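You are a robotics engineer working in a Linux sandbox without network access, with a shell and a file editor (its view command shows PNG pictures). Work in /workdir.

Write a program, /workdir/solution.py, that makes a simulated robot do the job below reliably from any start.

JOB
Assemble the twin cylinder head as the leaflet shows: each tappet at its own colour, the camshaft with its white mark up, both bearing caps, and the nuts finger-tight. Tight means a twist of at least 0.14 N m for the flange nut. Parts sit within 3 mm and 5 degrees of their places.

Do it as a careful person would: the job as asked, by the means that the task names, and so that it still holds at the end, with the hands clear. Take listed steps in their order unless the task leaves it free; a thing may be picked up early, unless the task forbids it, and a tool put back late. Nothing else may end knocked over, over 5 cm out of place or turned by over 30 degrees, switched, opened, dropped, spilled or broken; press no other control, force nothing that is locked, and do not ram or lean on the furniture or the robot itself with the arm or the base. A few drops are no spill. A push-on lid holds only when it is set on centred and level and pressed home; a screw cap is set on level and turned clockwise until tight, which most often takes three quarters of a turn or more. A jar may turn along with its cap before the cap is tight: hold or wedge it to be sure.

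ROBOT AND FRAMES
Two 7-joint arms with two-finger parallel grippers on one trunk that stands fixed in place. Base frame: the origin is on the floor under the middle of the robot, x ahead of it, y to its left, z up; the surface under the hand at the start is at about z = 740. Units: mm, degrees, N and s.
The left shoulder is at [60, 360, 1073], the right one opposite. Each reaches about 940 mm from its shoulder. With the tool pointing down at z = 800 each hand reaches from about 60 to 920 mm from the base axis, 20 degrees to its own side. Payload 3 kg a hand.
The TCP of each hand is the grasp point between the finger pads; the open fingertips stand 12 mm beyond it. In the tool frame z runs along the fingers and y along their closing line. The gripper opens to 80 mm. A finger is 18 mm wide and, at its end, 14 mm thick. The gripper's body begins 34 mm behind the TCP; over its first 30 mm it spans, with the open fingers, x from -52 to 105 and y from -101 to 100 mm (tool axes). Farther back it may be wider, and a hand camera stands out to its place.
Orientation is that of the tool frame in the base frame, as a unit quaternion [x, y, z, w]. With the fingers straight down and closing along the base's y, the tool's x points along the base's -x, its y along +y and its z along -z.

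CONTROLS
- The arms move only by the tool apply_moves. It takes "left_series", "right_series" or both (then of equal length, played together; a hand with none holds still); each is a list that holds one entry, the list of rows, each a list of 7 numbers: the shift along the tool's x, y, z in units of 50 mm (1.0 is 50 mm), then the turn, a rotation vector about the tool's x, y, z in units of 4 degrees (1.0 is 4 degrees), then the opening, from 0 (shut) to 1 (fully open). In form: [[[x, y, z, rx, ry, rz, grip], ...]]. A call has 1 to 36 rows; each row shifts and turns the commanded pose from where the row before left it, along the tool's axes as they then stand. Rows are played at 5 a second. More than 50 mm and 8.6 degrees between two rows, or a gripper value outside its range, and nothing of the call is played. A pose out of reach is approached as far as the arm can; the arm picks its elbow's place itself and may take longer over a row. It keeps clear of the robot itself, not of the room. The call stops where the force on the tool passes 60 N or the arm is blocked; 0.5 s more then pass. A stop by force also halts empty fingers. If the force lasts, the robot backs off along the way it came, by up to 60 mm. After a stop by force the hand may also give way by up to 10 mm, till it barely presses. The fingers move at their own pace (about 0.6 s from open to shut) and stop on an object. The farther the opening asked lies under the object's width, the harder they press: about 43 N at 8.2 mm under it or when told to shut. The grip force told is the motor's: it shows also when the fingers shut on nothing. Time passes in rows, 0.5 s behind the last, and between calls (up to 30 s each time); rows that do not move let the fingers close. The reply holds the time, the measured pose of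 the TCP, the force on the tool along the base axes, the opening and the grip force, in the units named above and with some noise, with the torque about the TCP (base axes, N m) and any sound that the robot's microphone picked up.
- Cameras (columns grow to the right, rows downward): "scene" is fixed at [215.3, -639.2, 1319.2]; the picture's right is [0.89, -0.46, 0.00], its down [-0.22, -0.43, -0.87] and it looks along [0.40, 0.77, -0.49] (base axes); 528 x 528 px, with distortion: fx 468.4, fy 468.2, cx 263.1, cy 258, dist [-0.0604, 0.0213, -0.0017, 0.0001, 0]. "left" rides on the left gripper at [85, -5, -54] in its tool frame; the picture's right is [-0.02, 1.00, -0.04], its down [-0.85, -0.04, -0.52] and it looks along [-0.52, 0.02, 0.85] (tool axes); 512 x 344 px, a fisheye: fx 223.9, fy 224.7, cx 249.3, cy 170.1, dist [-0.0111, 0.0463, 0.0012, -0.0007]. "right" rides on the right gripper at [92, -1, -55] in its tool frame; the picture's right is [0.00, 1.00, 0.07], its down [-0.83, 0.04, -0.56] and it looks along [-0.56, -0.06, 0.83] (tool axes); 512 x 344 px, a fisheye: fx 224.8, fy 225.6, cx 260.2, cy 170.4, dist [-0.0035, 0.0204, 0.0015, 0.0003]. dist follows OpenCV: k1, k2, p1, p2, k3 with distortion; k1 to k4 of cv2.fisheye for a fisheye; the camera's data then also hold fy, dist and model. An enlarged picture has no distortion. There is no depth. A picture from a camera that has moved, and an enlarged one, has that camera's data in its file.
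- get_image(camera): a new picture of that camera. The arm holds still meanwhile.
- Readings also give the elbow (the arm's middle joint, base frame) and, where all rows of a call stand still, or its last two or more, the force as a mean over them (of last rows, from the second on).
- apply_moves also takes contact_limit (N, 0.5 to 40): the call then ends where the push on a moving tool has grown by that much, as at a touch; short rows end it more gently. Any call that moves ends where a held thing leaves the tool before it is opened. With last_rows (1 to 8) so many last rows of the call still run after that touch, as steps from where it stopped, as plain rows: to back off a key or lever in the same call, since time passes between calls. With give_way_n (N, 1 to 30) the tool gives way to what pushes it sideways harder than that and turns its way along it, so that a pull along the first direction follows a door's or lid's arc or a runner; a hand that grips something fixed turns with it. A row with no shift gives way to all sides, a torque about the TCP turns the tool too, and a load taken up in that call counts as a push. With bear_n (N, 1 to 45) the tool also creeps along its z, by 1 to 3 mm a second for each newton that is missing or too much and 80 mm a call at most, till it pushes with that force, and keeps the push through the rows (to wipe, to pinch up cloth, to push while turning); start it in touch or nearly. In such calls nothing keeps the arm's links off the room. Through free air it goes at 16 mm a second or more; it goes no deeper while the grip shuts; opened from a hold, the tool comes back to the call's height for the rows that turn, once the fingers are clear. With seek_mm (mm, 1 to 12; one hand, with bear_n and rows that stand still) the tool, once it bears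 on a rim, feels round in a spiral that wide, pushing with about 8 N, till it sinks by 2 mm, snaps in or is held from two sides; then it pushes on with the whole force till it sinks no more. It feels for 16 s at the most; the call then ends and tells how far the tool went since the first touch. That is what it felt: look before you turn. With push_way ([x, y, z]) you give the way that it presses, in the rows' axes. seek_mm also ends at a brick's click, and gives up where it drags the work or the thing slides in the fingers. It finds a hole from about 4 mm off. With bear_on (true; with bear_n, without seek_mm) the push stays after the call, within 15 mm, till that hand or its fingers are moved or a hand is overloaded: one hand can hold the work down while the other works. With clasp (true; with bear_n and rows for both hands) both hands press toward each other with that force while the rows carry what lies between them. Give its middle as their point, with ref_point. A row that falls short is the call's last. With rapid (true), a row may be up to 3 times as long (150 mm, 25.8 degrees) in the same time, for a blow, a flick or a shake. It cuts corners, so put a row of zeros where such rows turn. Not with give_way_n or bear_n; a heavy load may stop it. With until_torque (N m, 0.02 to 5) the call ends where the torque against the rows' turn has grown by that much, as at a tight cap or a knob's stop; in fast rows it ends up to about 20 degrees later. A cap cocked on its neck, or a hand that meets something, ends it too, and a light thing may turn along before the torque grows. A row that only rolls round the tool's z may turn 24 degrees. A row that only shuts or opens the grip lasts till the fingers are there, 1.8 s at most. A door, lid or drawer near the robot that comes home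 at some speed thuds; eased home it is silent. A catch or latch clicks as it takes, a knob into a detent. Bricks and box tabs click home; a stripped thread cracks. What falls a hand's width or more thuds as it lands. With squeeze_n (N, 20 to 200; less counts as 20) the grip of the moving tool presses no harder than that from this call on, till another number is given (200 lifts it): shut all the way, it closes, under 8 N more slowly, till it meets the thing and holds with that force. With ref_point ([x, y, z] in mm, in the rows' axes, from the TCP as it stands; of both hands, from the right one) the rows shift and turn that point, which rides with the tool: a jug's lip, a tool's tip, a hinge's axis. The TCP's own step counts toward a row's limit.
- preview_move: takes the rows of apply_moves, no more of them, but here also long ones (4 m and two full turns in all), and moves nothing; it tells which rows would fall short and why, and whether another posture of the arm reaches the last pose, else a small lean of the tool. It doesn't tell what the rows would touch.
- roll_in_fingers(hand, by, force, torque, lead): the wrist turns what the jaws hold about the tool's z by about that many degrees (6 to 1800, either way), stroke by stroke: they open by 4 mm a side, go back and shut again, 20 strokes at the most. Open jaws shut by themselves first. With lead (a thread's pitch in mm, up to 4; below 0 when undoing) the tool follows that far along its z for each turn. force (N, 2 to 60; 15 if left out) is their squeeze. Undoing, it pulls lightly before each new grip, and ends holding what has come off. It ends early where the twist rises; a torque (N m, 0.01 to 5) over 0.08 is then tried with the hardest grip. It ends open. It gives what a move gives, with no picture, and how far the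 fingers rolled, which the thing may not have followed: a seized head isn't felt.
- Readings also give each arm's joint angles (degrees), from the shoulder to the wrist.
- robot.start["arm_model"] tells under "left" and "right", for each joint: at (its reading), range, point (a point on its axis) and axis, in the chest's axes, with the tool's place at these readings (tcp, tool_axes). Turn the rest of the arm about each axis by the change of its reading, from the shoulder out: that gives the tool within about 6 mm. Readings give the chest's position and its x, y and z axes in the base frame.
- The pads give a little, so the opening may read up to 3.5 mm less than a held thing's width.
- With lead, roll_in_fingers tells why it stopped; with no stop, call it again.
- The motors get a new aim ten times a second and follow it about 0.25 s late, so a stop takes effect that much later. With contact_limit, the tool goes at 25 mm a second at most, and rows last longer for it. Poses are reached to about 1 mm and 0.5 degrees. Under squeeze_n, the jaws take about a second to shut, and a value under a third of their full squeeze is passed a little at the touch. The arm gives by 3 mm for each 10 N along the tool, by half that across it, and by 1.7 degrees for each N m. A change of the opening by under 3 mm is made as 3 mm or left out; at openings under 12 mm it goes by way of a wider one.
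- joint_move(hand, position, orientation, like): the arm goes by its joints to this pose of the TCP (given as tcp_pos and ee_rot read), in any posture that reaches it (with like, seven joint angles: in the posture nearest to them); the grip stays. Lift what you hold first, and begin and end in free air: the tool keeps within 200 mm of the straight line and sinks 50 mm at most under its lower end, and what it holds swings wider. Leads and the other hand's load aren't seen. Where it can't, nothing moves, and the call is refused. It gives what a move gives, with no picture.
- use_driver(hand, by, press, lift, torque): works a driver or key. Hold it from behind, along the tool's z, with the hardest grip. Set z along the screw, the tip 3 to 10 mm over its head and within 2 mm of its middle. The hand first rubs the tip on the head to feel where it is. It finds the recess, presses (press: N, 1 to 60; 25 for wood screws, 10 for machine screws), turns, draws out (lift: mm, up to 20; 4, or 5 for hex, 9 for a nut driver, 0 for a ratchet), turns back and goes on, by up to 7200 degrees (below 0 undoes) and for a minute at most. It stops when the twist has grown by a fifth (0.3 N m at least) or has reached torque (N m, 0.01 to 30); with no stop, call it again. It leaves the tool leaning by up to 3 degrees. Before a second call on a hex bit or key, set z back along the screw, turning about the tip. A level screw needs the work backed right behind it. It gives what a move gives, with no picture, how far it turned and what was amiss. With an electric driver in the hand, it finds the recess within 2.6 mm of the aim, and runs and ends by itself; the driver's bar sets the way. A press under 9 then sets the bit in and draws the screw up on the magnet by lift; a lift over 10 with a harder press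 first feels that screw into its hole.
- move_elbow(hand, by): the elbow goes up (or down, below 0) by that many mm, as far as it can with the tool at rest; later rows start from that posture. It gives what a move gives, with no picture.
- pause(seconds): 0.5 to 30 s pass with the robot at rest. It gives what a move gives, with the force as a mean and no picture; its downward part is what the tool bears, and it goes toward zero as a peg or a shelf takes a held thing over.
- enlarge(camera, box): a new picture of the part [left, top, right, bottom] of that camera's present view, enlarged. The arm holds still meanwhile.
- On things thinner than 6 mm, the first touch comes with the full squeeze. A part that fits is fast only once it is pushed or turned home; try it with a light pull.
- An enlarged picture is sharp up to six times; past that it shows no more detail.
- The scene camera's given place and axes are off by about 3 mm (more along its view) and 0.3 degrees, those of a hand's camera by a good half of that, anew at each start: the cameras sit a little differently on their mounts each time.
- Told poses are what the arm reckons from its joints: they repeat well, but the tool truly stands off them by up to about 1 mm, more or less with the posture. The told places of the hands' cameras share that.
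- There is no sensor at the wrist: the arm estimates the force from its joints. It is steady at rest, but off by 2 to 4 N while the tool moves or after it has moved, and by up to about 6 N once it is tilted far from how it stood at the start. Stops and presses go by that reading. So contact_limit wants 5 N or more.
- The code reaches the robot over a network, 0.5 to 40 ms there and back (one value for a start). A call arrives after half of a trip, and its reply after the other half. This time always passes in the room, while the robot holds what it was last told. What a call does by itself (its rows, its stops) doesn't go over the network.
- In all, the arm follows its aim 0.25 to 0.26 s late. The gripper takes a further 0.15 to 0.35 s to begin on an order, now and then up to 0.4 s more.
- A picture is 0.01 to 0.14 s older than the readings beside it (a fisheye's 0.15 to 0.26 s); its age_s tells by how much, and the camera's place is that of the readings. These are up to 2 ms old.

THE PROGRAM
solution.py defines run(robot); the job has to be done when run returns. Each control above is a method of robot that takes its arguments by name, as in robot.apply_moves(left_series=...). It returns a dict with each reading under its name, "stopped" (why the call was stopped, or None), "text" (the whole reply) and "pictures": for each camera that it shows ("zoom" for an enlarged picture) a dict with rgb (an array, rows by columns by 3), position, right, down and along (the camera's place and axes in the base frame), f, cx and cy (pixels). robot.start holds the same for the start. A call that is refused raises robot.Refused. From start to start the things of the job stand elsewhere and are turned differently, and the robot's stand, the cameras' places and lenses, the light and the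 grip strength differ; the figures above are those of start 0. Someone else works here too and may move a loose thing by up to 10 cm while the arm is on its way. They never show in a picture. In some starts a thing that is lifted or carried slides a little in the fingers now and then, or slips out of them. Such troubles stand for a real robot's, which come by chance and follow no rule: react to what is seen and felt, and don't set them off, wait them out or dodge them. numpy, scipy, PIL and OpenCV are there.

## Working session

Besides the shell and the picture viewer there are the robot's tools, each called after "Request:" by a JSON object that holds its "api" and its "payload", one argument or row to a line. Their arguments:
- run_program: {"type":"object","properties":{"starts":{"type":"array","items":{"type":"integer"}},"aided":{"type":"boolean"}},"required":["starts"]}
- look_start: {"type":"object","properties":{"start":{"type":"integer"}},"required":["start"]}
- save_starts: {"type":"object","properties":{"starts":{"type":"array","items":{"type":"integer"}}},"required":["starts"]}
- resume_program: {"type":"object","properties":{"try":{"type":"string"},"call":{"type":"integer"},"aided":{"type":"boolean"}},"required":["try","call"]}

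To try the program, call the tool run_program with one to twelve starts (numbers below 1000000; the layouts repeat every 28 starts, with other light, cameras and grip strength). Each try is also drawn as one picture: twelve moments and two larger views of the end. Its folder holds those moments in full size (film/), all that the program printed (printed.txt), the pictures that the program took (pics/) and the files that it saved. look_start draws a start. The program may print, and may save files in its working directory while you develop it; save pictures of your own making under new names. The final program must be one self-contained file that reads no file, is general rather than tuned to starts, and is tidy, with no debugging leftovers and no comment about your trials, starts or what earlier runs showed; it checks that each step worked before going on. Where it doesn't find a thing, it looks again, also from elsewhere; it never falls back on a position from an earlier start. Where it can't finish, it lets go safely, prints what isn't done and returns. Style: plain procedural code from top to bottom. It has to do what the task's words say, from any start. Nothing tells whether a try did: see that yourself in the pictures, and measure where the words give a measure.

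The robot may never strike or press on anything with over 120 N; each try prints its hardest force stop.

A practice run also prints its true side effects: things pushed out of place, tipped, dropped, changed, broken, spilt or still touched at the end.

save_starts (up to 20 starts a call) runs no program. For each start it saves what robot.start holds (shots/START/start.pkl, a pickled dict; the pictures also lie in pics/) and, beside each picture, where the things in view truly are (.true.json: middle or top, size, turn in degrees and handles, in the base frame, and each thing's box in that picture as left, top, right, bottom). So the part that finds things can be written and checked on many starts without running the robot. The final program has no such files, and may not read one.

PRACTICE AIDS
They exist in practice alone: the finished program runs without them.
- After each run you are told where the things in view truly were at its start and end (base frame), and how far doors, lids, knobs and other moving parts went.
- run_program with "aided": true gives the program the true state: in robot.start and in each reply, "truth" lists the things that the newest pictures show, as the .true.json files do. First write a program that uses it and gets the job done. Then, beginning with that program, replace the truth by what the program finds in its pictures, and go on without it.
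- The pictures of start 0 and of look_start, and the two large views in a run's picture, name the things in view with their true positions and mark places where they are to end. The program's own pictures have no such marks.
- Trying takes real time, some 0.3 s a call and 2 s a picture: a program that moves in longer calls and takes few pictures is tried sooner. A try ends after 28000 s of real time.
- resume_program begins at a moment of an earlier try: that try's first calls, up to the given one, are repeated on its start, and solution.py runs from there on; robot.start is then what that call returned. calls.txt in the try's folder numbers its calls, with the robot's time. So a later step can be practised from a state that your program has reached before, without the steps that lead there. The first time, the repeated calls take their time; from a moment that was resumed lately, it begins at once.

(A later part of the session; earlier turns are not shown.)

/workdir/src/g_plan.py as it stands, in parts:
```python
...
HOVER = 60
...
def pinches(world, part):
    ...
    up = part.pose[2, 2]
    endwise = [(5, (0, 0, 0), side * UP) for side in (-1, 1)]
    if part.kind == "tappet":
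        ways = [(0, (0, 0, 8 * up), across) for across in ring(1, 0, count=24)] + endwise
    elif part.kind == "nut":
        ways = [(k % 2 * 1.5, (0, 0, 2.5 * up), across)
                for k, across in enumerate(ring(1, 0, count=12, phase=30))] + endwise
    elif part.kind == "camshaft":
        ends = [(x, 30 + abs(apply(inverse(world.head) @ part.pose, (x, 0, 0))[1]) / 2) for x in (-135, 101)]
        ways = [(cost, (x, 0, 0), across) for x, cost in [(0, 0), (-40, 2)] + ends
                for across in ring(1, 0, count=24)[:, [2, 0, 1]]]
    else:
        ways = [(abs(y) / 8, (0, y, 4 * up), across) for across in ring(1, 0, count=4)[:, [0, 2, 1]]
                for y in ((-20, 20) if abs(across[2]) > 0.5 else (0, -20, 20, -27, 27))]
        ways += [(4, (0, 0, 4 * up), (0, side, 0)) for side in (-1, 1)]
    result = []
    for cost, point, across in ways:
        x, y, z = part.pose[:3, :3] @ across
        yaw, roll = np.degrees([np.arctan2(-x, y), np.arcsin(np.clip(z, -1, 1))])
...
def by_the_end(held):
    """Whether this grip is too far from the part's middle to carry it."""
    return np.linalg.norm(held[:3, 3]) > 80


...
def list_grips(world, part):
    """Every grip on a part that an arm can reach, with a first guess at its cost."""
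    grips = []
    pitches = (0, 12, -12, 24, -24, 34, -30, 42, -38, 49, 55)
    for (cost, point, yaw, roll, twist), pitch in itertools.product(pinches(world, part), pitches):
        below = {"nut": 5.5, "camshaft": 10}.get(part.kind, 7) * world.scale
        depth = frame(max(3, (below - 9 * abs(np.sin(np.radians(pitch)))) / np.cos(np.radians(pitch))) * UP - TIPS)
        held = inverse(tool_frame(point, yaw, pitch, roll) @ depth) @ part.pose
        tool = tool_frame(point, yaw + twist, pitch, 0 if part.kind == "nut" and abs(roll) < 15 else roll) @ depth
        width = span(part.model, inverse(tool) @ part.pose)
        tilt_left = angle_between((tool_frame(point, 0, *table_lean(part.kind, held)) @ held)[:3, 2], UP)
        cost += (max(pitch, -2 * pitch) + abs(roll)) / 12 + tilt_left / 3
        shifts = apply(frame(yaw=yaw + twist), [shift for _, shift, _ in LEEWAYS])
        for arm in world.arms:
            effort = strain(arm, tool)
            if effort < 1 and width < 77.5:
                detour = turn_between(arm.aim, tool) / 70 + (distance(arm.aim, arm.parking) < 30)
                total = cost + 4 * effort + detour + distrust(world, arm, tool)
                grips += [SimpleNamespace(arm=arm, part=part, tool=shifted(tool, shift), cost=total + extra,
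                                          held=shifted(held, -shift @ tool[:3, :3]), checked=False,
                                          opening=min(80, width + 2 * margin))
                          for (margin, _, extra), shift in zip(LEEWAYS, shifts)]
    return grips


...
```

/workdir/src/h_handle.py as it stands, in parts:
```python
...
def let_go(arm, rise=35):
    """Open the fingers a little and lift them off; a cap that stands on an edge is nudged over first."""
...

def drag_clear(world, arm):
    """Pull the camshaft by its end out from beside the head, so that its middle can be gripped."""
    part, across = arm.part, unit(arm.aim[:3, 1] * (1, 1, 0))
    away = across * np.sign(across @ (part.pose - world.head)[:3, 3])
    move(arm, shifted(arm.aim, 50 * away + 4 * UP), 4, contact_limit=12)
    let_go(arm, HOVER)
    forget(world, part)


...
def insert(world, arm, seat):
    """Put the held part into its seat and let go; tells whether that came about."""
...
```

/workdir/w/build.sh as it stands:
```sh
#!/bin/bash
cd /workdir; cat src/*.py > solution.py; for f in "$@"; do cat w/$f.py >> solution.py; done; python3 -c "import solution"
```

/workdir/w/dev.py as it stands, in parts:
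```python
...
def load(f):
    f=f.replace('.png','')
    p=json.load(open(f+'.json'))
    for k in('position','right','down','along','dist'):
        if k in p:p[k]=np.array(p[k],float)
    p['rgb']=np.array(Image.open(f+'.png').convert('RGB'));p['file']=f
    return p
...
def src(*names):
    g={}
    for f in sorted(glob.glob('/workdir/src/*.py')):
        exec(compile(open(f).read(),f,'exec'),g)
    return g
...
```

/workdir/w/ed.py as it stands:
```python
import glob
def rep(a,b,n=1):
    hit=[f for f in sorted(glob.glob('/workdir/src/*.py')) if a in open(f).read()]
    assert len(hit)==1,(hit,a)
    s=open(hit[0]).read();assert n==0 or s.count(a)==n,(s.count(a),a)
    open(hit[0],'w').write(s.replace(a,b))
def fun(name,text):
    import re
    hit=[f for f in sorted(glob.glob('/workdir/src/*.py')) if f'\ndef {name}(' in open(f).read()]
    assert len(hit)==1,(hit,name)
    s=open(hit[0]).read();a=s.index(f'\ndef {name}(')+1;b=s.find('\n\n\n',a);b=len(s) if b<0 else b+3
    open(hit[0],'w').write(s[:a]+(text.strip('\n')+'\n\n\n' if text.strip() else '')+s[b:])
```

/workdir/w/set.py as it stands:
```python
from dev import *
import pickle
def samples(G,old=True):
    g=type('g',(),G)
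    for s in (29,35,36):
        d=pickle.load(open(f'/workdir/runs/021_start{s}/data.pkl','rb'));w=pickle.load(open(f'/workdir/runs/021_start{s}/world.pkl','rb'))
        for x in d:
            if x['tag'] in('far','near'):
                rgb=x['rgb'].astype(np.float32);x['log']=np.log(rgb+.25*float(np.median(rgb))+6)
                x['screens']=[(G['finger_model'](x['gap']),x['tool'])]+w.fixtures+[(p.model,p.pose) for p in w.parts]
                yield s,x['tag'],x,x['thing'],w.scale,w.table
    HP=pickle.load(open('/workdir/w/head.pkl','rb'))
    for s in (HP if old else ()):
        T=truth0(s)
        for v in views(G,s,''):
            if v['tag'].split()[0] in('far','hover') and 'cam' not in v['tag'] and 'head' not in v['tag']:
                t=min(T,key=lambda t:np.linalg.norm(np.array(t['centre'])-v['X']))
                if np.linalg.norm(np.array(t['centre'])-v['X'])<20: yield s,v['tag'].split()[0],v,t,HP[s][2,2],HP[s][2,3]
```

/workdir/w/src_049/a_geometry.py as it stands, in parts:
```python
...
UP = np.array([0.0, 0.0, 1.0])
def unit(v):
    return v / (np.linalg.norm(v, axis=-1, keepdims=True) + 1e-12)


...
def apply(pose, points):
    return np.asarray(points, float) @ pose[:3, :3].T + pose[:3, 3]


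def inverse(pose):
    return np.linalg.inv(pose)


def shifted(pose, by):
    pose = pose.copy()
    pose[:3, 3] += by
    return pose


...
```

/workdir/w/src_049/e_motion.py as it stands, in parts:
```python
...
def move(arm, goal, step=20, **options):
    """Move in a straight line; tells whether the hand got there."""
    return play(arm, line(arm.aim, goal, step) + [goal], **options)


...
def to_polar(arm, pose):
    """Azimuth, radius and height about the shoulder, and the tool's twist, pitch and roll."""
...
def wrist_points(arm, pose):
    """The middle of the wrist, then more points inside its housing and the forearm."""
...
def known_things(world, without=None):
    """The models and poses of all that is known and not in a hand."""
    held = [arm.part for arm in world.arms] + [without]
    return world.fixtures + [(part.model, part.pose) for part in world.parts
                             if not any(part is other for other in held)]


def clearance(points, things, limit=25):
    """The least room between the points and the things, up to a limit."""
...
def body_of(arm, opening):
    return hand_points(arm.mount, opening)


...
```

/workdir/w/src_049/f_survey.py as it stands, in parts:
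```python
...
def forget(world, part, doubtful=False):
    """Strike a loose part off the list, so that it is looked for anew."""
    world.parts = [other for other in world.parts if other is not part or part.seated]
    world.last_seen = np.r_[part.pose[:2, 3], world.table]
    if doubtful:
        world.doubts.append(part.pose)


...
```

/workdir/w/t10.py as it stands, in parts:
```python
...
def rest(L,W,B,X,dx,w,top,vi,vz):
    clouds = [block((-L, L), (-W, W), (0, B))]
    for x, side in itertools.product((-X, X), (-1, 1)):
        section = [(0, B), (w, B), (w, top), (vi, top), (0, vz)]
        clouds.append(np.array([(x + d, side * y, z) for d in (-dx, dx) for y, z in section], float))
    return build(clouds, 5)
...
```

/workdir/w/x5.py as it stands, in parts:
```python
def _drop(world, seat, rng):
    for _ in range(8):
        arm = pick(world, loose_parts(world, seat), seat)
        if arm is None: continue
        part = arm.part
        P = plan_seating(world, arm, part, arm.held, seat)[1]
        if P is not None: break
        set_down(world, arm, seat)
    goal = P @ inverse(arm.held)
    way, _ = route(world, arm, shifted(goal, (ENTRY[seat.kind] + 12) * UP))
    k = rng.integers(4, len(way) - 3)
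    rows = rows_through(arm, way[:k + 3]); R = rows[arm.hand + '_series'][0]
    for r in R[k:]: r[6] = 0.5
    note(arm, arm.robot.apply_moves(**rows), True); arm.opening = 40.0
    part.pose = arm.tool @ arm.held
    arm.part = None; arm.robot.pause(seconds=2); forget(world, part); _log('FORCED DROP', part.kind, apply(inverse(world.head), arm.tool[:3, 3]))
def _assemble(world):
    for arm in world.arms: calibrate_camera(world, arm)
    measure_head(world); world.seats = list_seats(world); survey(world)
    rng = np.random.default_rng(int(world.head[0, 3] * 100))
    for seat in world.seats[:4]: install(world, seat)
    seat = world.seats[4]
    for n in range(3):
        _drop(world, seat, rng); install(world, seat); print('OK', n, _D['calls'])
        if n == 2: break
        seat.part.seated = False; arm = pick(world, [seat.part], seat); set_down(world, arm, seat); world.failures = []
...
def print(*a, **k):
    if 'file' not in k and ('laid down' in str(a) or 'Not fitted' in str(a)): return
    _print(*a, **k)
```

Request:
{"api": "run_program", "payload": {
  "starts": [101,28,30,31,33,37,44,50],
  "aided": true
}}

```text
start 101: the program ran to its end; ended at 1254 s after 571 calls; force stops 0; side effects: ch cam was dropped, not set down; picture: runs/051_start101/film.png
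truly, at the start (base frame, mm): red tappet middle [554.0, 160.0, 757.0], turned -3.0 degrees; yellow tappet middle [765.0, 292.0, 757.0], turned 55.0 degrees; green tappet middle [593.0, 265.0, 757.0], turned -156.0 degrees; blue tappet middle [791.0, 226.0, 757.0], turned 156.0 degrees; camshaft middle [545.0, -5.0, 776.0], turned -95.0 degrees; bearing cap middle [591.0, -214.0, 753.0], turned -157.0 degrees; bearing cap middle [776.0, -347.0, 753.0], turned -48.0 degrees; flange nut middle [728.0, -208.0, 751.0], turned -3.0 degrees; flange nut middle [618.0, -372.0, 751.0], turned -54.0 degrees; flange nut middle [626.0, -319.0, 751.0], turned -100.0 degrees; flange nut middle [551.0, -383.0, 751.0], turned -66.0 degrees
truly, at the end (base frame, mm): red tappet middle [728.0, 26.0, 834.0], turned -37.0 degrees; yellow tappet middle [725.0, -14.0, 834.0], turned 50.0 degrees; green tappet middle [722.0, -53.0, 834.0], turned -159.0 degrees; blue tappet middle [718.0, -92.0, 834.0], turned 122.0 degrees; camshaft middle [598.0, -2.0, 760.0], turned -82.0 degrees; bearing cap middle [591.0, -214.0, 753.0], turned -157.0 degrees; bearing cap middle [776.0, -347.0, 753.0], turned -48.0 degrees; flange nut middle [728.0, -208.0, 751.0], turned -3.0 degrees; flange nut middle [618.0, -372.0, 751.0], turned -54.0 degrees; flange nut middle [626.0, -319.0, 751.0], turned -100.0 degrees; flange nut middle [551.0, -383.0, 751.0], turned -66.0 degrees
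Stopped: a camshaft does not go into its place
TRUE tap4 1.6/0 cam1 163.0/8 cap2 256.5/0 nut4 322.1/0
real 1565 cpu 421

start 28: the program ran to its end; ended at 532 s after 293 calls; force stops 0; side effects: none; picture: runs/051_start28/film.png
truly, at the start (base frame, mm): red tappet middle [542.0, 429.0, 754.0], turned 46.0 degrees; yellow tappet middle [489.0, 508.0, 754.0], turned -53.0 degrees; green tappet middle [624.0, 403.0, 754.0], turned 122.0 degrees; blue tappet middle [566.0, 330.0, 754.0], turned -146.0 degrees; camshaft middle [493.0, 134.0, 775.0], turned -95.0 degrees; bearing cap middle [655.0, -123.0, 750.0], turned -148.0 degrees; bearing cap middle [662.0, -261.0, 750.0], turned 98.0 degrees; flange nut middle [445.0, -126.0, 748.0], turned -157.0 degrees; flange nut middle [449.0, -187.0, 748.0], turned 12.0 degrees; flange nut middle [512.0, -41.0, 748.0], turned 15.0 degrees; flange nut middle [547.0, -198.0, 748.0], turned 101.0 degrees
truly, at the end (base frame, mm): red tappet middle [676.0, 166.0, 835.0], turned -50.0 degrees; yellow tappet middle [673.0, 125.0, 835.0], turned -58.0 degrees; green tappet middle [669.0, 83.0, 835.0], turned 118.0 degrees; blue tappet middle [665.0, 41.0, 835.0], turned -151.0 degrees; camshaft middle [672.0, 119.0, 864.0], turned -95.0 degrees; bearing cap middle [655.0, -123.0, 750.0], turned -148.0 degrees; bearing cap middle [662.0, -261.0, 750.0], turned 98.0 degrees; flange nut middle [445.0, -126.0, 748.0], turned -157.0 degrees; flange nut middle [449.0, -187.0, 748.0], turned 12.0 degrees; flange nut middle [512.0, -41.0, 748.0], turned 15.0 degrees; flange nut middle [547.0, -198.0, 748.0], turned 101.0 degrees
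OK 0 170
OK 1 232
OK 2 289
TRUE tap4 1.0/0 cam1 1.6/1 cap2 292.6/0 nut4 303.0/0
real 693 cpu 130

start 30: the program ran to its end; ended at 4541 s after 1594 calls; force stops 0; side effects: ch cam was dropped, not set down; picture: runs/051_start30/film.png
truly, at the start (base frame, mm): red tappet middle [608.0, 292.0, 751.0], turned 65.0 degrees; yellow tappet middle [556.0, 342.0, 751.0], turned -142.0 degrees; green tappet middle [446.0, 369.0, 751.0], turned -105.0 degrees; blue tappet middle [532.0, 195.0, 751.0], turned 31.0 degrees; camshaft middle [407.0, 31.0, 758.0], turned 92.0 degrees; bearing cap middle [625.0, -283.0, 747.0], turned -50.0 degrees; bearing cap middle [559.0, -389.0, 747.0], turned -94.0 degrees; flange nut middle [378.0, -185.0, 746.0], turned 95.0 degrees; flange nut middle [392.0, -376.0, 746.0], turned -54.0 degrees; flange nut middle [601.0, -225.0, 746.0], turned -11.0 degrees; flange nut middle [369.0, -248.0, 746.0], turned 164.0 degrees
truly, at the end (base frame, mm): red tappet middle [618.0, 19.0, 825.0], turned -33.0 degrees; yellow tappet middle [614.0, -19.0, 825.0], turned -145.0 degrees; green tappet middle [610.0, -57.0, 825.0], turned -106.0 degrees; blue tappet middle [605.0, -94.0, 825.0], turned 24.0 degrees; camshaft middle [483.0, 18.0, 800.0], turned 155.0 degrees; bearing cap middle [625.0, -283.0, 747.0], turned -50.0 degrees; bearing cap middle [559.0, -389.0, 747.0], turned -94.0 degrees; flange nut middle [378.0, -185.0, 746.0], turned 95.0 degrees; flange nut middle [392.0, -376.0, 746.0], turned -54.0 degrees; flange nut middle [601.0, -225.0, 746.0], turned -11.0 degrees; flange nut middle [369.0, -248.0, 746.0], turned 164.0 degrees
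A camshaft does not show where it was seen before.
A camshaft does not show where it was seen before.
A camshaft does not show where it was seen before.
A camshaft does not show where it was seen before.
A camshaft does not show where it was seen before.
A camshaft does not show where it was seen before.
A camshaft does not show where it was seen before.
A camshaft does not show where it was seen before.
A camshaft does not show where it was seen before.
A camshaft does not show where it was seen before.
A camshaft does not show where it was seen before.
A camshaft does not show where it was seen before.
A camshaft does not show where it was seen before.
A camshaft does not show where it was seen before.
A camshaft does not show where it was seen before.
A camshaft does not show where it was seen before.
A camshaft does not show where it was seen before.
A camshaft does not show where it was seen before.
A camshaft does not show where it was seen before.
A camshaft does not show where it was seen before.
A camshaft does not show where it was seen before.
A camshaft does not show where it was seen before.
A camshaft does not show where it was seen before.
Stopped: a camshaft does not go into its place
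TRUE tap4 1.4/0 cam1 146.1/104 cap2 288.8/0 nut4 337.8/0
real 4594 cpu 1840 look_again@189 pick@189 look_again@256 pick@256 look_again@321 pick@321 look_again@394 pick@394 look_again@465 pick@465 look_again@478 pick@478 look_again@515 pick@515 look_again@554 pick@554 look_again@623 pick@623 look_again@835 pick@835 look_again@849 pick@849 look_again@914 pick@914 travel@927 travel@928 travel@934 travel@935 look_again@992 pick@992 look_again@1174 pick@1174 look_again@1221 pick@1221 look_again@1261 pick@1261 look_again@1297 pick@1297 travel@1332 pick@1332 look_again@1338 pick@1338 look_again@1382 pick@1382 look_again@1417 pick@1417 look_again@1499 pick@1499 look_again@1514 pick@1514 look_again@1590 pick@1590

start 31: the program ran to its end; ended at 536 s after 307 calls; force stops 0; side effects: none; picture: runs/051_start31/film.png
truly, at the start (base frame, mm): red tappet middle [533.0, 418.0, 759.0], turned 35.0 degrees; yellow tappet middle [618.0, 475.0, 759.0], turned 137.0 degrees; green tappet middle [633.0, 417.0, 759.0], turned 78.0 degrees; blue tappet middle [593.0, 548.0, 759.0], turned 109.0 degrees; camshaft middle [550.0, 167.0, 777.0], turned -89.0 degrees; bearing cap middle [697.0, -41.0, 755.0], turned -74.0 degrees; bearing cap middle [571.0, -39.0, 755.0], turned -158.0 degrees; flange nut middle [705.0, -123.0, 753.0], turned -14.0 degrees; flange nut middle [622.0, -178.0, 753.0], turned 26.0 degrees; flange nut middle [619.0, -48.0, 753.0], turned 49.0 degrees; flange nut middle [745.0, -159.0, 753.0], turned 112.0 degrees; leaflet middle [970.0, -18.0, 870.0], turned -96.0 degrees
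truly, at the end (base frame, mm): red tappet middle [730.0, 211.0, 831.0], turned -55.0 degrees; yellow tappet middle [730.0, 174.0, 831.0], turned 135.0 degrees; green tappet middle [730.0, 137.0, 831.0], turned 81.0 degrees; blue tappet middle [730.0, 100.0, 831.0], turned 116.0 degrees; camshaft middle [730.0, 168.0, 856.0], turned -89.0 degrees; bearing cap middle [697.0, -41.0, 755.0], turned -74.0 degrees; bearing cap middle [571.0, -39.0, 755.0], turned -158.0 degrees; flange nut middle [705.0, -123.0, 753.0], turned -14.0 degrees; flange nut middle [622.0, -178.0, 753.0], turned 26.0 degrees; flange nut middle [619.0, -48.0, 753.0], turned 49.0 degrees; flange nut middle [745.0, -159.0, 753.0], turned 112.0 degrees
OK 0 179
OK 1 242
OK 2 303
TRUE tap4 0.8/0 cam1 1.2/1 cap2 221.0/0 nut4 288.1/0
real 704 cpu 137

start 33: the program ran to its end; ended at 1281 s after 557 calls; force stops 0; side effects: ch cam was dropped, not set down; picture: runs/051_start33/film.png
truly, at the start (base frame, mm): red tappet middle [500.0, 197.0, 745.0], turned -166.0 degrees; yellow tappet middle [624.0, 120.0, 745.0], turned -79.0 degrees; green tappet middle [570.0, 198.0, 745.0], turned 159.0 degrees; blue tappet middle [379.0, 214.0, 745.0], turned 101.0 degrees; camshaft middle [399.0, -58.0, 767.0], turned -97.0 degrees; bearing cap middle [574.0, -330.0, 741.0], turned 150.0 degrees; bearing cap middle [495.0, -452.0, 741.0], turned -35.0 degrees; flange nut middle [433.0, -193.0, 739.0], turned 155.0 degrees; flange nut middle [309.0, -325.0, 739.0], turned 114.0 degrees; flange nut middle [330.0, -246.0, 739.0], turned -23.0 degrees; flange nut middle [379.0, -264.0, 739.0], turned 177.0 degrees; leaflet middle [848.0, -157.0, 874.0], turned -83.0 degrees
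truly, at the end (base frame, mm): red tappet middle [584.0, -31.0, 828.0], turned -84.0 degrees; yellow tappet middle [579.0, -74.0, 828.0], turned -71.0 degrees; green tappet middle [573.0, -116.0, 828.0], turned 152.0 degrees; blue tappet middle [568.0, -158.0, 828.0], turned -178.0 degrees; camshaft middle [453.0, -55.0, 749.0], turned -86.0 degrees; bearing cap middle [574.0, -330.0, 741.0], turned 150.0 degrees; bearing cap middle [495.0, -452.0, 741.0], turned -35.0 degrees; flange nut middle [349.0, -236.0, 740.0], turned -76.0 degrees; flange nut middle [309.0, -325.0, 739.0], turned 114.0 degrees; flange nut middle [325.0, -250.0, 739.0], turned -21.0 degrees; flange nut middle [379.0, -264.0, 739.0], turned 177.0 degrees
Stopped: a camshaft does not go into its place
TRUE tap4 2.5/0 cam1 167.4/65 cap2 294.3/0 nut4 299.5/101
real 1637 cpu 488

start 37: the program ran to its end; ended at 1265 s after 625 calls; force stops 0; side effects: ch cam was dropped, not set down; picture: runs/051_start37/film.png
truly, at the start (base frame, mm): red tappet middle [655.0, 565.0, 746.0], turned 36.0 degrees; yellow tappet middle [557.0, 436.0, 746.0], turned 13.0 degrees; green tappet middle [423.0, 512.0, 746.0], turned -14.0 degrees; blue tappet middle [410.0, 453.0, 746.0], turned 158.0 degrees; camshaft middle [503.0, 236.0, 765.0], turned -77.0 degrees; bearing cap middle [609.0, 81.0, 742.0], turned 15.0 degrees; bearing cap middle [712.0, -12.0, 742.0], turned 84.0 degrees; flange nut middle [482.0, 60.0, 740.0], turned -150.0 degrees; flange nut middle [512.0, -3.0, 740.0], turned -131.0 degrees; flange nut middle [580.0, -19.0, 740.0], turned -35.0 degrees; flange nut middle [525.0, -144.0, 740.0], turned -124.0 degrees
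truly, at the end (base frame, mm): red tappet middle [669.0, 318.0, 822.0], turned -101.0 degrees; yellow tappet middle [678.0, 280.0, 822.0], turned -11.0 degrees; green tappet middle [686.0, 243.0, 822.0], turned -16.0 degrees; blue tappet middle [694.0, 204.0, 822.0], turned 111.0 degrees; camshaft middle [554.0, 245.0, 749.0], turned -68.0 degrees; bearing cap middle [609.0, 81.0, 742.0], turned 15.0 degrees; bearing cap middle [712.0, -12.0, 742.0], turned 84.0 degrees; flange nut middle [482.0, 60.0, 740.0], turned -150.0 degrees; flange nut middle [512.0, -3.0, 740.0], turned -131.0 degrees; flange nut middle [580.0, -19.0, 740.0], turned -35.0 degrees; flange nut middle [525.0, -144.0, 740.0], turned -124.0 degrees
A tappet has slipped out of the fingers.
Stopped: a camshaft does not go into its place
TRUE tap4 1.5/0 cam1 162.1/8 cap2 216.6/0 nut4 368.5/0
real 1606 cpu 429 travel@92 measure_held@92 line_up@92 line_up@105 line_up@127

start 44: the program ran to its end; ended at 914 s after 435 calls; force stops 0; side effects: none; picture: runs/051_start44/film.png
truly, at the start (base frame, mm): red tappet middle [775.0, 194.0, 750.0], turned -134.0 degrees; yellow tappet middle [658.0, 39.0, 750.0], turned -130.0 degrees; green tappet middle [663.0, 213.0, 750.0], turned 37.0 degrees; blue tappet middle [764.0, 126.0, 750.0], turned -142.0 degrees; camshaft middle [583.0, -26.0, 769.0], turned -104.0 degrees; bearing cap middle [727.0, -265.0, 746.0], turned -37.0 degrees; bearing cap middle [804.0, -363.0, 746.0], turned 148.0 degrees; flange nut middle [502.0, -111.0, 744.0], turned -3.0 degrees; flange nut middle [630.0, -377.0, 744.0], turned 85.0 degrees; flange nut middle [693.0, -235.0, 744.0], turned -150.0 degrees; flange nut middle [523.0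, -210.0, 744.0], turned -110.0 degrees
truly, at the end (base frame, mm): red tappet middle [768.0, -29.0, 824.0], turned 121.0 degrees; yellow tappet middle [759.0, -66.0, 824.0], turned -74.0 degrees; green tappet middle [749.0, -102.0, 824.0], turned -20.0 degrees; blue tappet middle [741.0, -139.0, 824.0], turned -66.0 degrees; camshaft middle [758.0, -71.0, 849.0], turned -104.0 degrees; bearing cap middle [727.0, -265.0, 746.0], turned -37.0 degrees; bearing cap middle [804.0, -363.0, 746.0], turned 148.0 degrees; flange nut middle [502.0, -111.0, 744.0], turned -3.0 degrees; flange nut middle [630.0, -377.0, 744.0], turned 85.0 degrees; flange nut middle [693.0, -235.0, 744.0], turned -150.0 degrees; flange nut middle [523.0, -210.0, 744.0], turned -110.0 degrees
OK 0 249
OK 1 353
OK 2 431
TRUE tap4 1.0/0 cam1 0.8/0 cap2 233.7/0 nut4 260.4/0
real 1152 cpu 266 line_up@139 line_up@196 line_up@215 line_up@398

start 50: the program ran to its end; ended at 1167 s after 503 calls; force stops 0; side effects: none; picture: runs/051_start50/film.png
truly, at the start (base frame, mm): red tappet middle [694.0, 113.0, 760.0], turned 90.0 degrees; yellow tappet middle [578.0, 258.0, 760.0], turned 142.0 degrees; green tappet middle [488.0, 219.0, 760.0], turned 169.0 degrees; blue tappet middle [569.0, 143.0, 760.0], turned 83.0 degrees; camshaft middle [498.0, -57.0, 768.0], turned -129.0 degrees; bearing cap middle [617.0, -440.0, 756.0], turned -161.0 degrees; bearing cap middle [566.0, -519.0, 756.0], turned 29.0 degrees; flange nut middle [458.0, -342.0, 754.0], turned -19.0 degrees; flange nut middle [399.0, -425.0, 754.0], turned 86.0 degrees; flange nut middle [564.0, -341.0, 754.0], turned -27.0 degrees; flange nut middle [514.0, -501.0, 754.0], turned -88.0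 degrees; leaflet middle [882.0, -302.0, 888.0], turned -98.0 degrees
truly, at the end (base frame, mm): red tappet middle [653.0, -78.0, 837.0], turned -6.0 degrees; yellow tappet middle [647.0, -118.0, 837.0], turned 148.0 degrees; green tappet middle [642.0, -157.0, 837.0], turned -153.0 degrees; blue tappet middle [636.0, -196.0, 837.0], turned 133.0 degrees; camshaft middle [646.0, -124.0, 864.0], turned -98.0 degrees; bearing cap middle [617.0, -440.0, 756.0], turned -161.0 degrees; bearing cap middle [566.0, -519.0, 756.0], turned 29.0 degrees; flange nut middle [458.0, -342.0, 754.0], turned -19.0 degrees; flange nut middle [399.0, -425.0, 754.0], turned 86.0 degrees; flange nut middle [564.0, -341.0, 754.0], turned -27.0 degrees; flange nut middle [514.0, -501.0, 754.0], turned -88.0 degrees
OK 0 385
OK 1 442
OK 2 499
TRUE tap4 0.7/0 cam1 1.4/0 cap2 317.5/0 nut4 318.3/0
real 1531 cpu 422 line_up@313 line_up@332 line_up@352
```

```bash
cd /workdir; for r in 101 37; do awk '/FORCED/ {f=1} f' runs/051_start$r/debug.txt | grep "FORCED\|plan_grip\|drag_clear [lr]\|\* " | sed 's/  */ /g; s/False None//; s/): the force.*//; s/apply_moves//' | cut -c1-170 | head -18; done; cat > w/t53.py <<'E'
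from set import *
import re
G=src(); globals().update(G)
for run in sys.argv[1:]:
  w=pickle.load(open(f'runs/{run}/world.pkl','rb')); w.failures=[]
  for a in w.arms: a.part=None
  m=w.models['camshaft']; a=max(w.arms,key=lambda a:a.held is not None and by_the_end(a.held)); pose=a.gripped_at@a.held
  part=SimpleNamespace(kind='camshaft',model=m,pose=pose,seated=False,colour=None); w.parts=[p for p in w.parts if p.kind!='camshaft']+[part]
  print(run,(apply(inverse(w.head)@pose,np.array([(-135,0,0),(0,0,0),(101,0,0)])*w.scale)/w.scale).round().tolist(), round(w.scale,2), 'rest',(apply(inverse(w.head),w.rest[:3,3])/w.scale).round())
  things=known_things(w,part); GS=list_grips(w,part)
  def room(g):
    pts=apply(g.tool,body_of(g.arm,g.opening));return min(clearance(pts,things,5),pts[:,2].min()-w.table,clearance(wrist_points(g.arm,g.tool),things,70)-62,wrist_points(g.arm,g.tool)[:,2].min()-62-w.table)
  for X in (-135,-40,0,101):
    g=max((g for g in GS if abs(inverse(g.held)[0,3]/w.scale-X)<18),key=room)
    B=body_of(g.arm,g.opening);pts=apply(g.tool,B);r=room(g);idx=np.arange(len(B))
    while len(idx)>1:
        h=idx[:len(idx)//2];idx=h if min(clearance(pts[h],things,5),pts[h,2].min()-w.table)<=r+1e-6 else idx[len(idx)//2:]
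    print(X,'%.1f'%r,to_polar(g.arm,g.tool)[4:].round(),'hand',B[idx[0]].round(),'head',(apply(inverse(w.head),pts[idx[0]])/w.scale).round())
E
python3 w/t53.py 051_start101 051_start33 051_start37
```

```text
 152 281 FORCED DROP camshaft [ -5.26 -69.24 177.16]
 158 303 plan_grip ({camshaft P([581.5 -20.7 759.7] y-92.7 t3.8) }) seat -> left P([588.3 113.2 768.3] y-92.7 t167.6) w51.1 c119.1 [4.9s]
 162 310 plan_grip ({camshaft P([581.8 -19. 759.9] y-92.6 t4.1) }) seat -> left P([588.4 114.9 768.8] y-92.6 t167.5) w51.1 c116.5 [4.1s]
 168 323 *  {'contact_limit': 12} [588.0, 116.1, 768.8] F [1.9, 1.3, 2.3] gap 41.1 ["stopped in row 5 (left hand
 175 335 plan_grip ({camshaft P([581.5 -20.7 759.6] y-92.4 t7.6) }) seat -> left P([588.1 113.2 768.6] y-92.4 t166.0) w51.1 c119.1 [4.3s]
 179 350 plan_grip ({camshaft P([583.6 -18.9 760.2] y-92.2 t8.0) }) seat -> left P([589.8 115. 769.2] y-92.2 t165.8) w51.1 c116.2 [4.2s]
 185 364 *  {'contact_limit': 12} [587.8, 115.1, 769.5] F [0.8, -0.1, 2.0] gap 41.1 ["stopped in row 6 (left hand
 192 375 plan_grip ({camshaft P([580.9 -20.4 759.4] y-91.8 t7.3) }) seat -> left P([586.3 113.6 768.5] y-91.8 t166.1) w51.1 c119.8 [4.7s]
 196 391 plan_grip ({camshaft P([582.8 -18.8 760.3] y-91.6 t7.6) }) seat -> left P([587.7 115.1 769.1] y-91.6 t166.0) w51.1 c117.3 [4.3s]
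 202 405 *  {'contact_limit': 12} [587.6, 115.4, 768.9] F [0.4, -0.9, 2.0] gap 41.1 ["stopped in row 5 (left hand
 209 416 plan_grip ({camshaft P([582.6 -20.5 759.4] y-91.2 t7.5) }) seat -> left P([586.5 113.5 768.4] y-91.2 t166.1) w51.1 c119.7 [4.5s]
 213 432 plan_grip ({camshaft P([584.4 -18.6 759.5] y-91.0 t7.6) }) seat -> left P([587.9 115.5 768.4] y-91.0 t166.0) w51.1 c117.2 [4.0s]
 219 446 *  {'contact_limit': 12} [587.1, 115.4, 769.2] F [1.4, 1.3, 0.7] gap 41.1 ["stopped in row 5 (left hand
 226 457 plan_grip ({camshaft P([583.5 -20.4 759.5] y-90.7 t7.4) }) seat -> left P([586.1 113.6 768.6] y-90.7 t166.1) w51.1 c119.9 [5.0s]
 230 473 plan_grip ({camshaft P([585.1 -18.5 759.7] y-90.5 t7.5) }) seat -> left P([587.4 115.6 768.7] y-90.5 t166.0) w51.1 c117.4 [4.5s]
 236 487 *  {'contact_limit': 12} [587.1, 116.2, 768.3] F [2.1, 0.2, 0.7] gap 41.1 ["stopped in row 5 (left hand
 243 498 plan_grip ({camshaft P([584. -20.2 759.3] y-90.2 t7.3) }) seat -> left P([585.7 113.8 768.5] y-90.2 t166.2) w51.1 c120.1 [4.3s]
 247 513 plan_grip ({camshaft P([585.9 -18.4 759.8] y-90.1 t7.5) }) seat -> left P([587.3 115.6 768.8] y-90.1 t166.0) w51.1 c117.5 [3.9s]
 208 394 FORCED DROP camshaft [ 5.46 -98.87 147.64]
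 213 399 plan_grip ({camshaft P([568.6 229.2 748.8] y-76.4 t5.6) }) seat -> left P([537.1 358.7 759.2] y-77.1 t154.1) w50.4 c108.0 [4.5s]
 217 414 plan_grip ({camshaft P([567.9 230. 749.4] y-76.6 t5.6) }) seat -> left P([536.7 359.6 759.3] y-77.2 t154.2) w50.4 c106.4 [4.0s]
 223 429 *  {'contact_limit': 12} [512.2, 353.5, 760.0] F [2.6, 1.2, -0.6] gap 40.6 ["stopped in row 12 (left hand
 230 439 plan_grip ({camshaft P([546.4 224.2 749.3] y-75.6 t8.0) }) seat -> left P([514.6 353.7 759.6] y-75.6 t154.9) w50.4 c118.1 [4.3s]
 234 453 plan_grip ({camshaft P([546.7 225.4 749. ] y-75.5 t8.4) }) seat -> left P([514.9 354.8 759.1] y-75.5 t154.8) w50.4 c116.7 [4.2s]
 240 467 *  {'contact_limit': 12} [513.6, 355.1, 759.6] F [2.8, -0.4, 0.2] gap 40.3 ["stopped in row 6 (left hand
 247 477 plan_grip ({camshaft P([545.9 224.5 748.9] y-75.4 t7.4) }) seat -> left P([513.6 353.8 759.2] y-75.4 t155.1) w50.4 c118.5 [4.5s]
 251 491 plan_grip ({camshaft P([545.8 225.7 749.1] y-75.4 t7.8) }) seat -> left P([513.5 355. 759.1] y-75.4 t154.9) w50.4 c117.2 [4.4s]
 257 506 *  {'contact_limit': 12} [513.6, 355.8, 759.2] F [1.7, 1.4, -0.4] gap 40.6 ["stopped in row 5 (left hand
 264 515 plan_grip ({camshaft P([546.4 224.4 748.9] y-75.2 t7.3) }) seat -> left P([513.6 353.6 759.3] y-75.2 t155.1) w50.4 c118.5 [4.2s]
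 268 529 plan_grip ({camshaft P([546.1 225.2 748.9] y-75.1 t7.7) }) seat -> left P([513. 354.3 758.8] y-75.1 t155.0) w50.4 c117.5 [3.3s]
 274 542 *  {'contact_limit': 12} [513.4, 354.4, 758.8] F [1.8, 0.2, 1.0] gap 40.6 ["stopped in row 5 (left hand
 281 552 plan_grip ({camshaft P([547.7 225. 748.9] y-74.6 t7.3) }) seat -> left P([513.5 353.8 759.3] y-74.6 t155.1) w50.4 c118.6 [4.8s]
 285 566 plan_grip ({camshaft P([547.6 225.9 749.1] y-74.5 t7.8) }) seat -> left P([513.3 354.8 759.1] y-74.5 t154.9) w50.4 c117.4 [3.0s]
 291 579 *  {'contact_limit': 12} [513.1, 355.2, 759.5] F [1.0, -0.4, 2.4] gap 40.6 ["stopped in row 5 (left hand
 298 588 plan_grip ({camshaft P([547.9 225.4 748.9] y-74.4 t7.4) }) seat -> left P([513.4 354.1 759.3] y-74.4 t155.0) w50.4 c118.6 [4.2s]
 302 602 plan_grip ({camshaft P([547.5 226.3 749.2] y-74.4 t7.8) }) seat -> left P([513.2 353.7 758.2] y-74.4 t165.9) w50.4 c117.4 [4.1s]
051_start101 [[-140.0, -156.0, 19.0], [-8.0, -127.0, 14.0], [90.0, -105.0, 11.0]] 0.99 rest [   0. -182.   -0.]
-135 5.0 [-0. -7.] hand [-9. 24. -5.] head [-137. -130.   26.]
-40 -1.2 [ -0. -23.] hand [-9. 27. 12.] head [ -52. -159.   -1.]
0 -2.7 [ 12. -23.] hand [-9. 27. 12.] head [ -11. -150.   -3.]
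101 -6.8 [-12.  23.] hand [  9. -29.  12.] head [  88. -129.   -7.]
051_start33 [[-144.0, -144.0, 19.0], [-12.0, -117.0, 13.0], [87.0, -96.0, 9.0]] 1.06 rest [   0. -170.   -0.]
-135 5.0 [-0. -3.] hand [-9. 28. -5.] head [-147. -171.   24.]
-40 -3.5 [ -0. -18.] hand [-11. -90. -40.] head [-74. -59.  81.]
0 -6.8 [ 12. -18.] hand [-22. -90. -34.] head [-53. -51.  71.]
101 -12.6 [ -0. -33.] hand [-22. 102. -34.] head [  83. -198.  -12.]
051_start37 [[-134.0, -152.0, 19.0], [-0.0, -131.0, 14.0], [99.0, -115.0, 10.0]] 0.97 rest [  -1. -185.   -1.]
-135 5.0 [-12.  -8.] hand [-9. 23. -5.] head [-131. -126.   30.]
-40 -1.3 [-0. 22.] hand [ -9. -27.  12.] head [ -27. -158.   -1.]
0 -2.8 [12. 22.] hand [ -9. -27.  12.] head [  10. -152.   -3.]
101 -7.3 [-0. 22.] hand [ -9. -29.  12.] head [ 112. -137.   -8.]
```

```bash
cd /workdir; python3 - <<'E'
import sys; sys.path.insert(0,'w')
from ed import *
rep('''        ends = [(x, 30 + abs(apply(inverse(world.head) @ part.pose, (x, 0, 0))[1]) / 2) for x in (-135, 101)]
        ways = [(cost, (x, 0, 0), across) for x, cost in [(0, 0), (-40, 2)] + ends
''','''        ways = [(cost, (x, 0, 0), across) for x, cost in ((0, 0), (-40, 2), (-135, 35), (101, 45))
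''')
rep('''{"nut": 5.5, "camshaft": 10}''','''{"nut": 5.5, "camshaft": 10 - abs(roll) / 7}''')
fun('drag_clear','''def drag_clear(world, arm):
    """Pull the camshaft lengthwise out from beside the head, so that its middle can be gripped."""
    part = arm.part
    move(arm, shifted(arm.aim, 110 * unit((arm.aim - part.pose)[:3, 3] * (1, 1, 0)) + 4 * UP), 4, contact_limit=15)
    let_go(arm, HOVER)
    forget(world, part)
''')
E
sed -i 's/range(3):/range(2):/; s/n == 2/n == 1/' w/x5.py; w/build.sh debug x5
```

```text
(no output)
```

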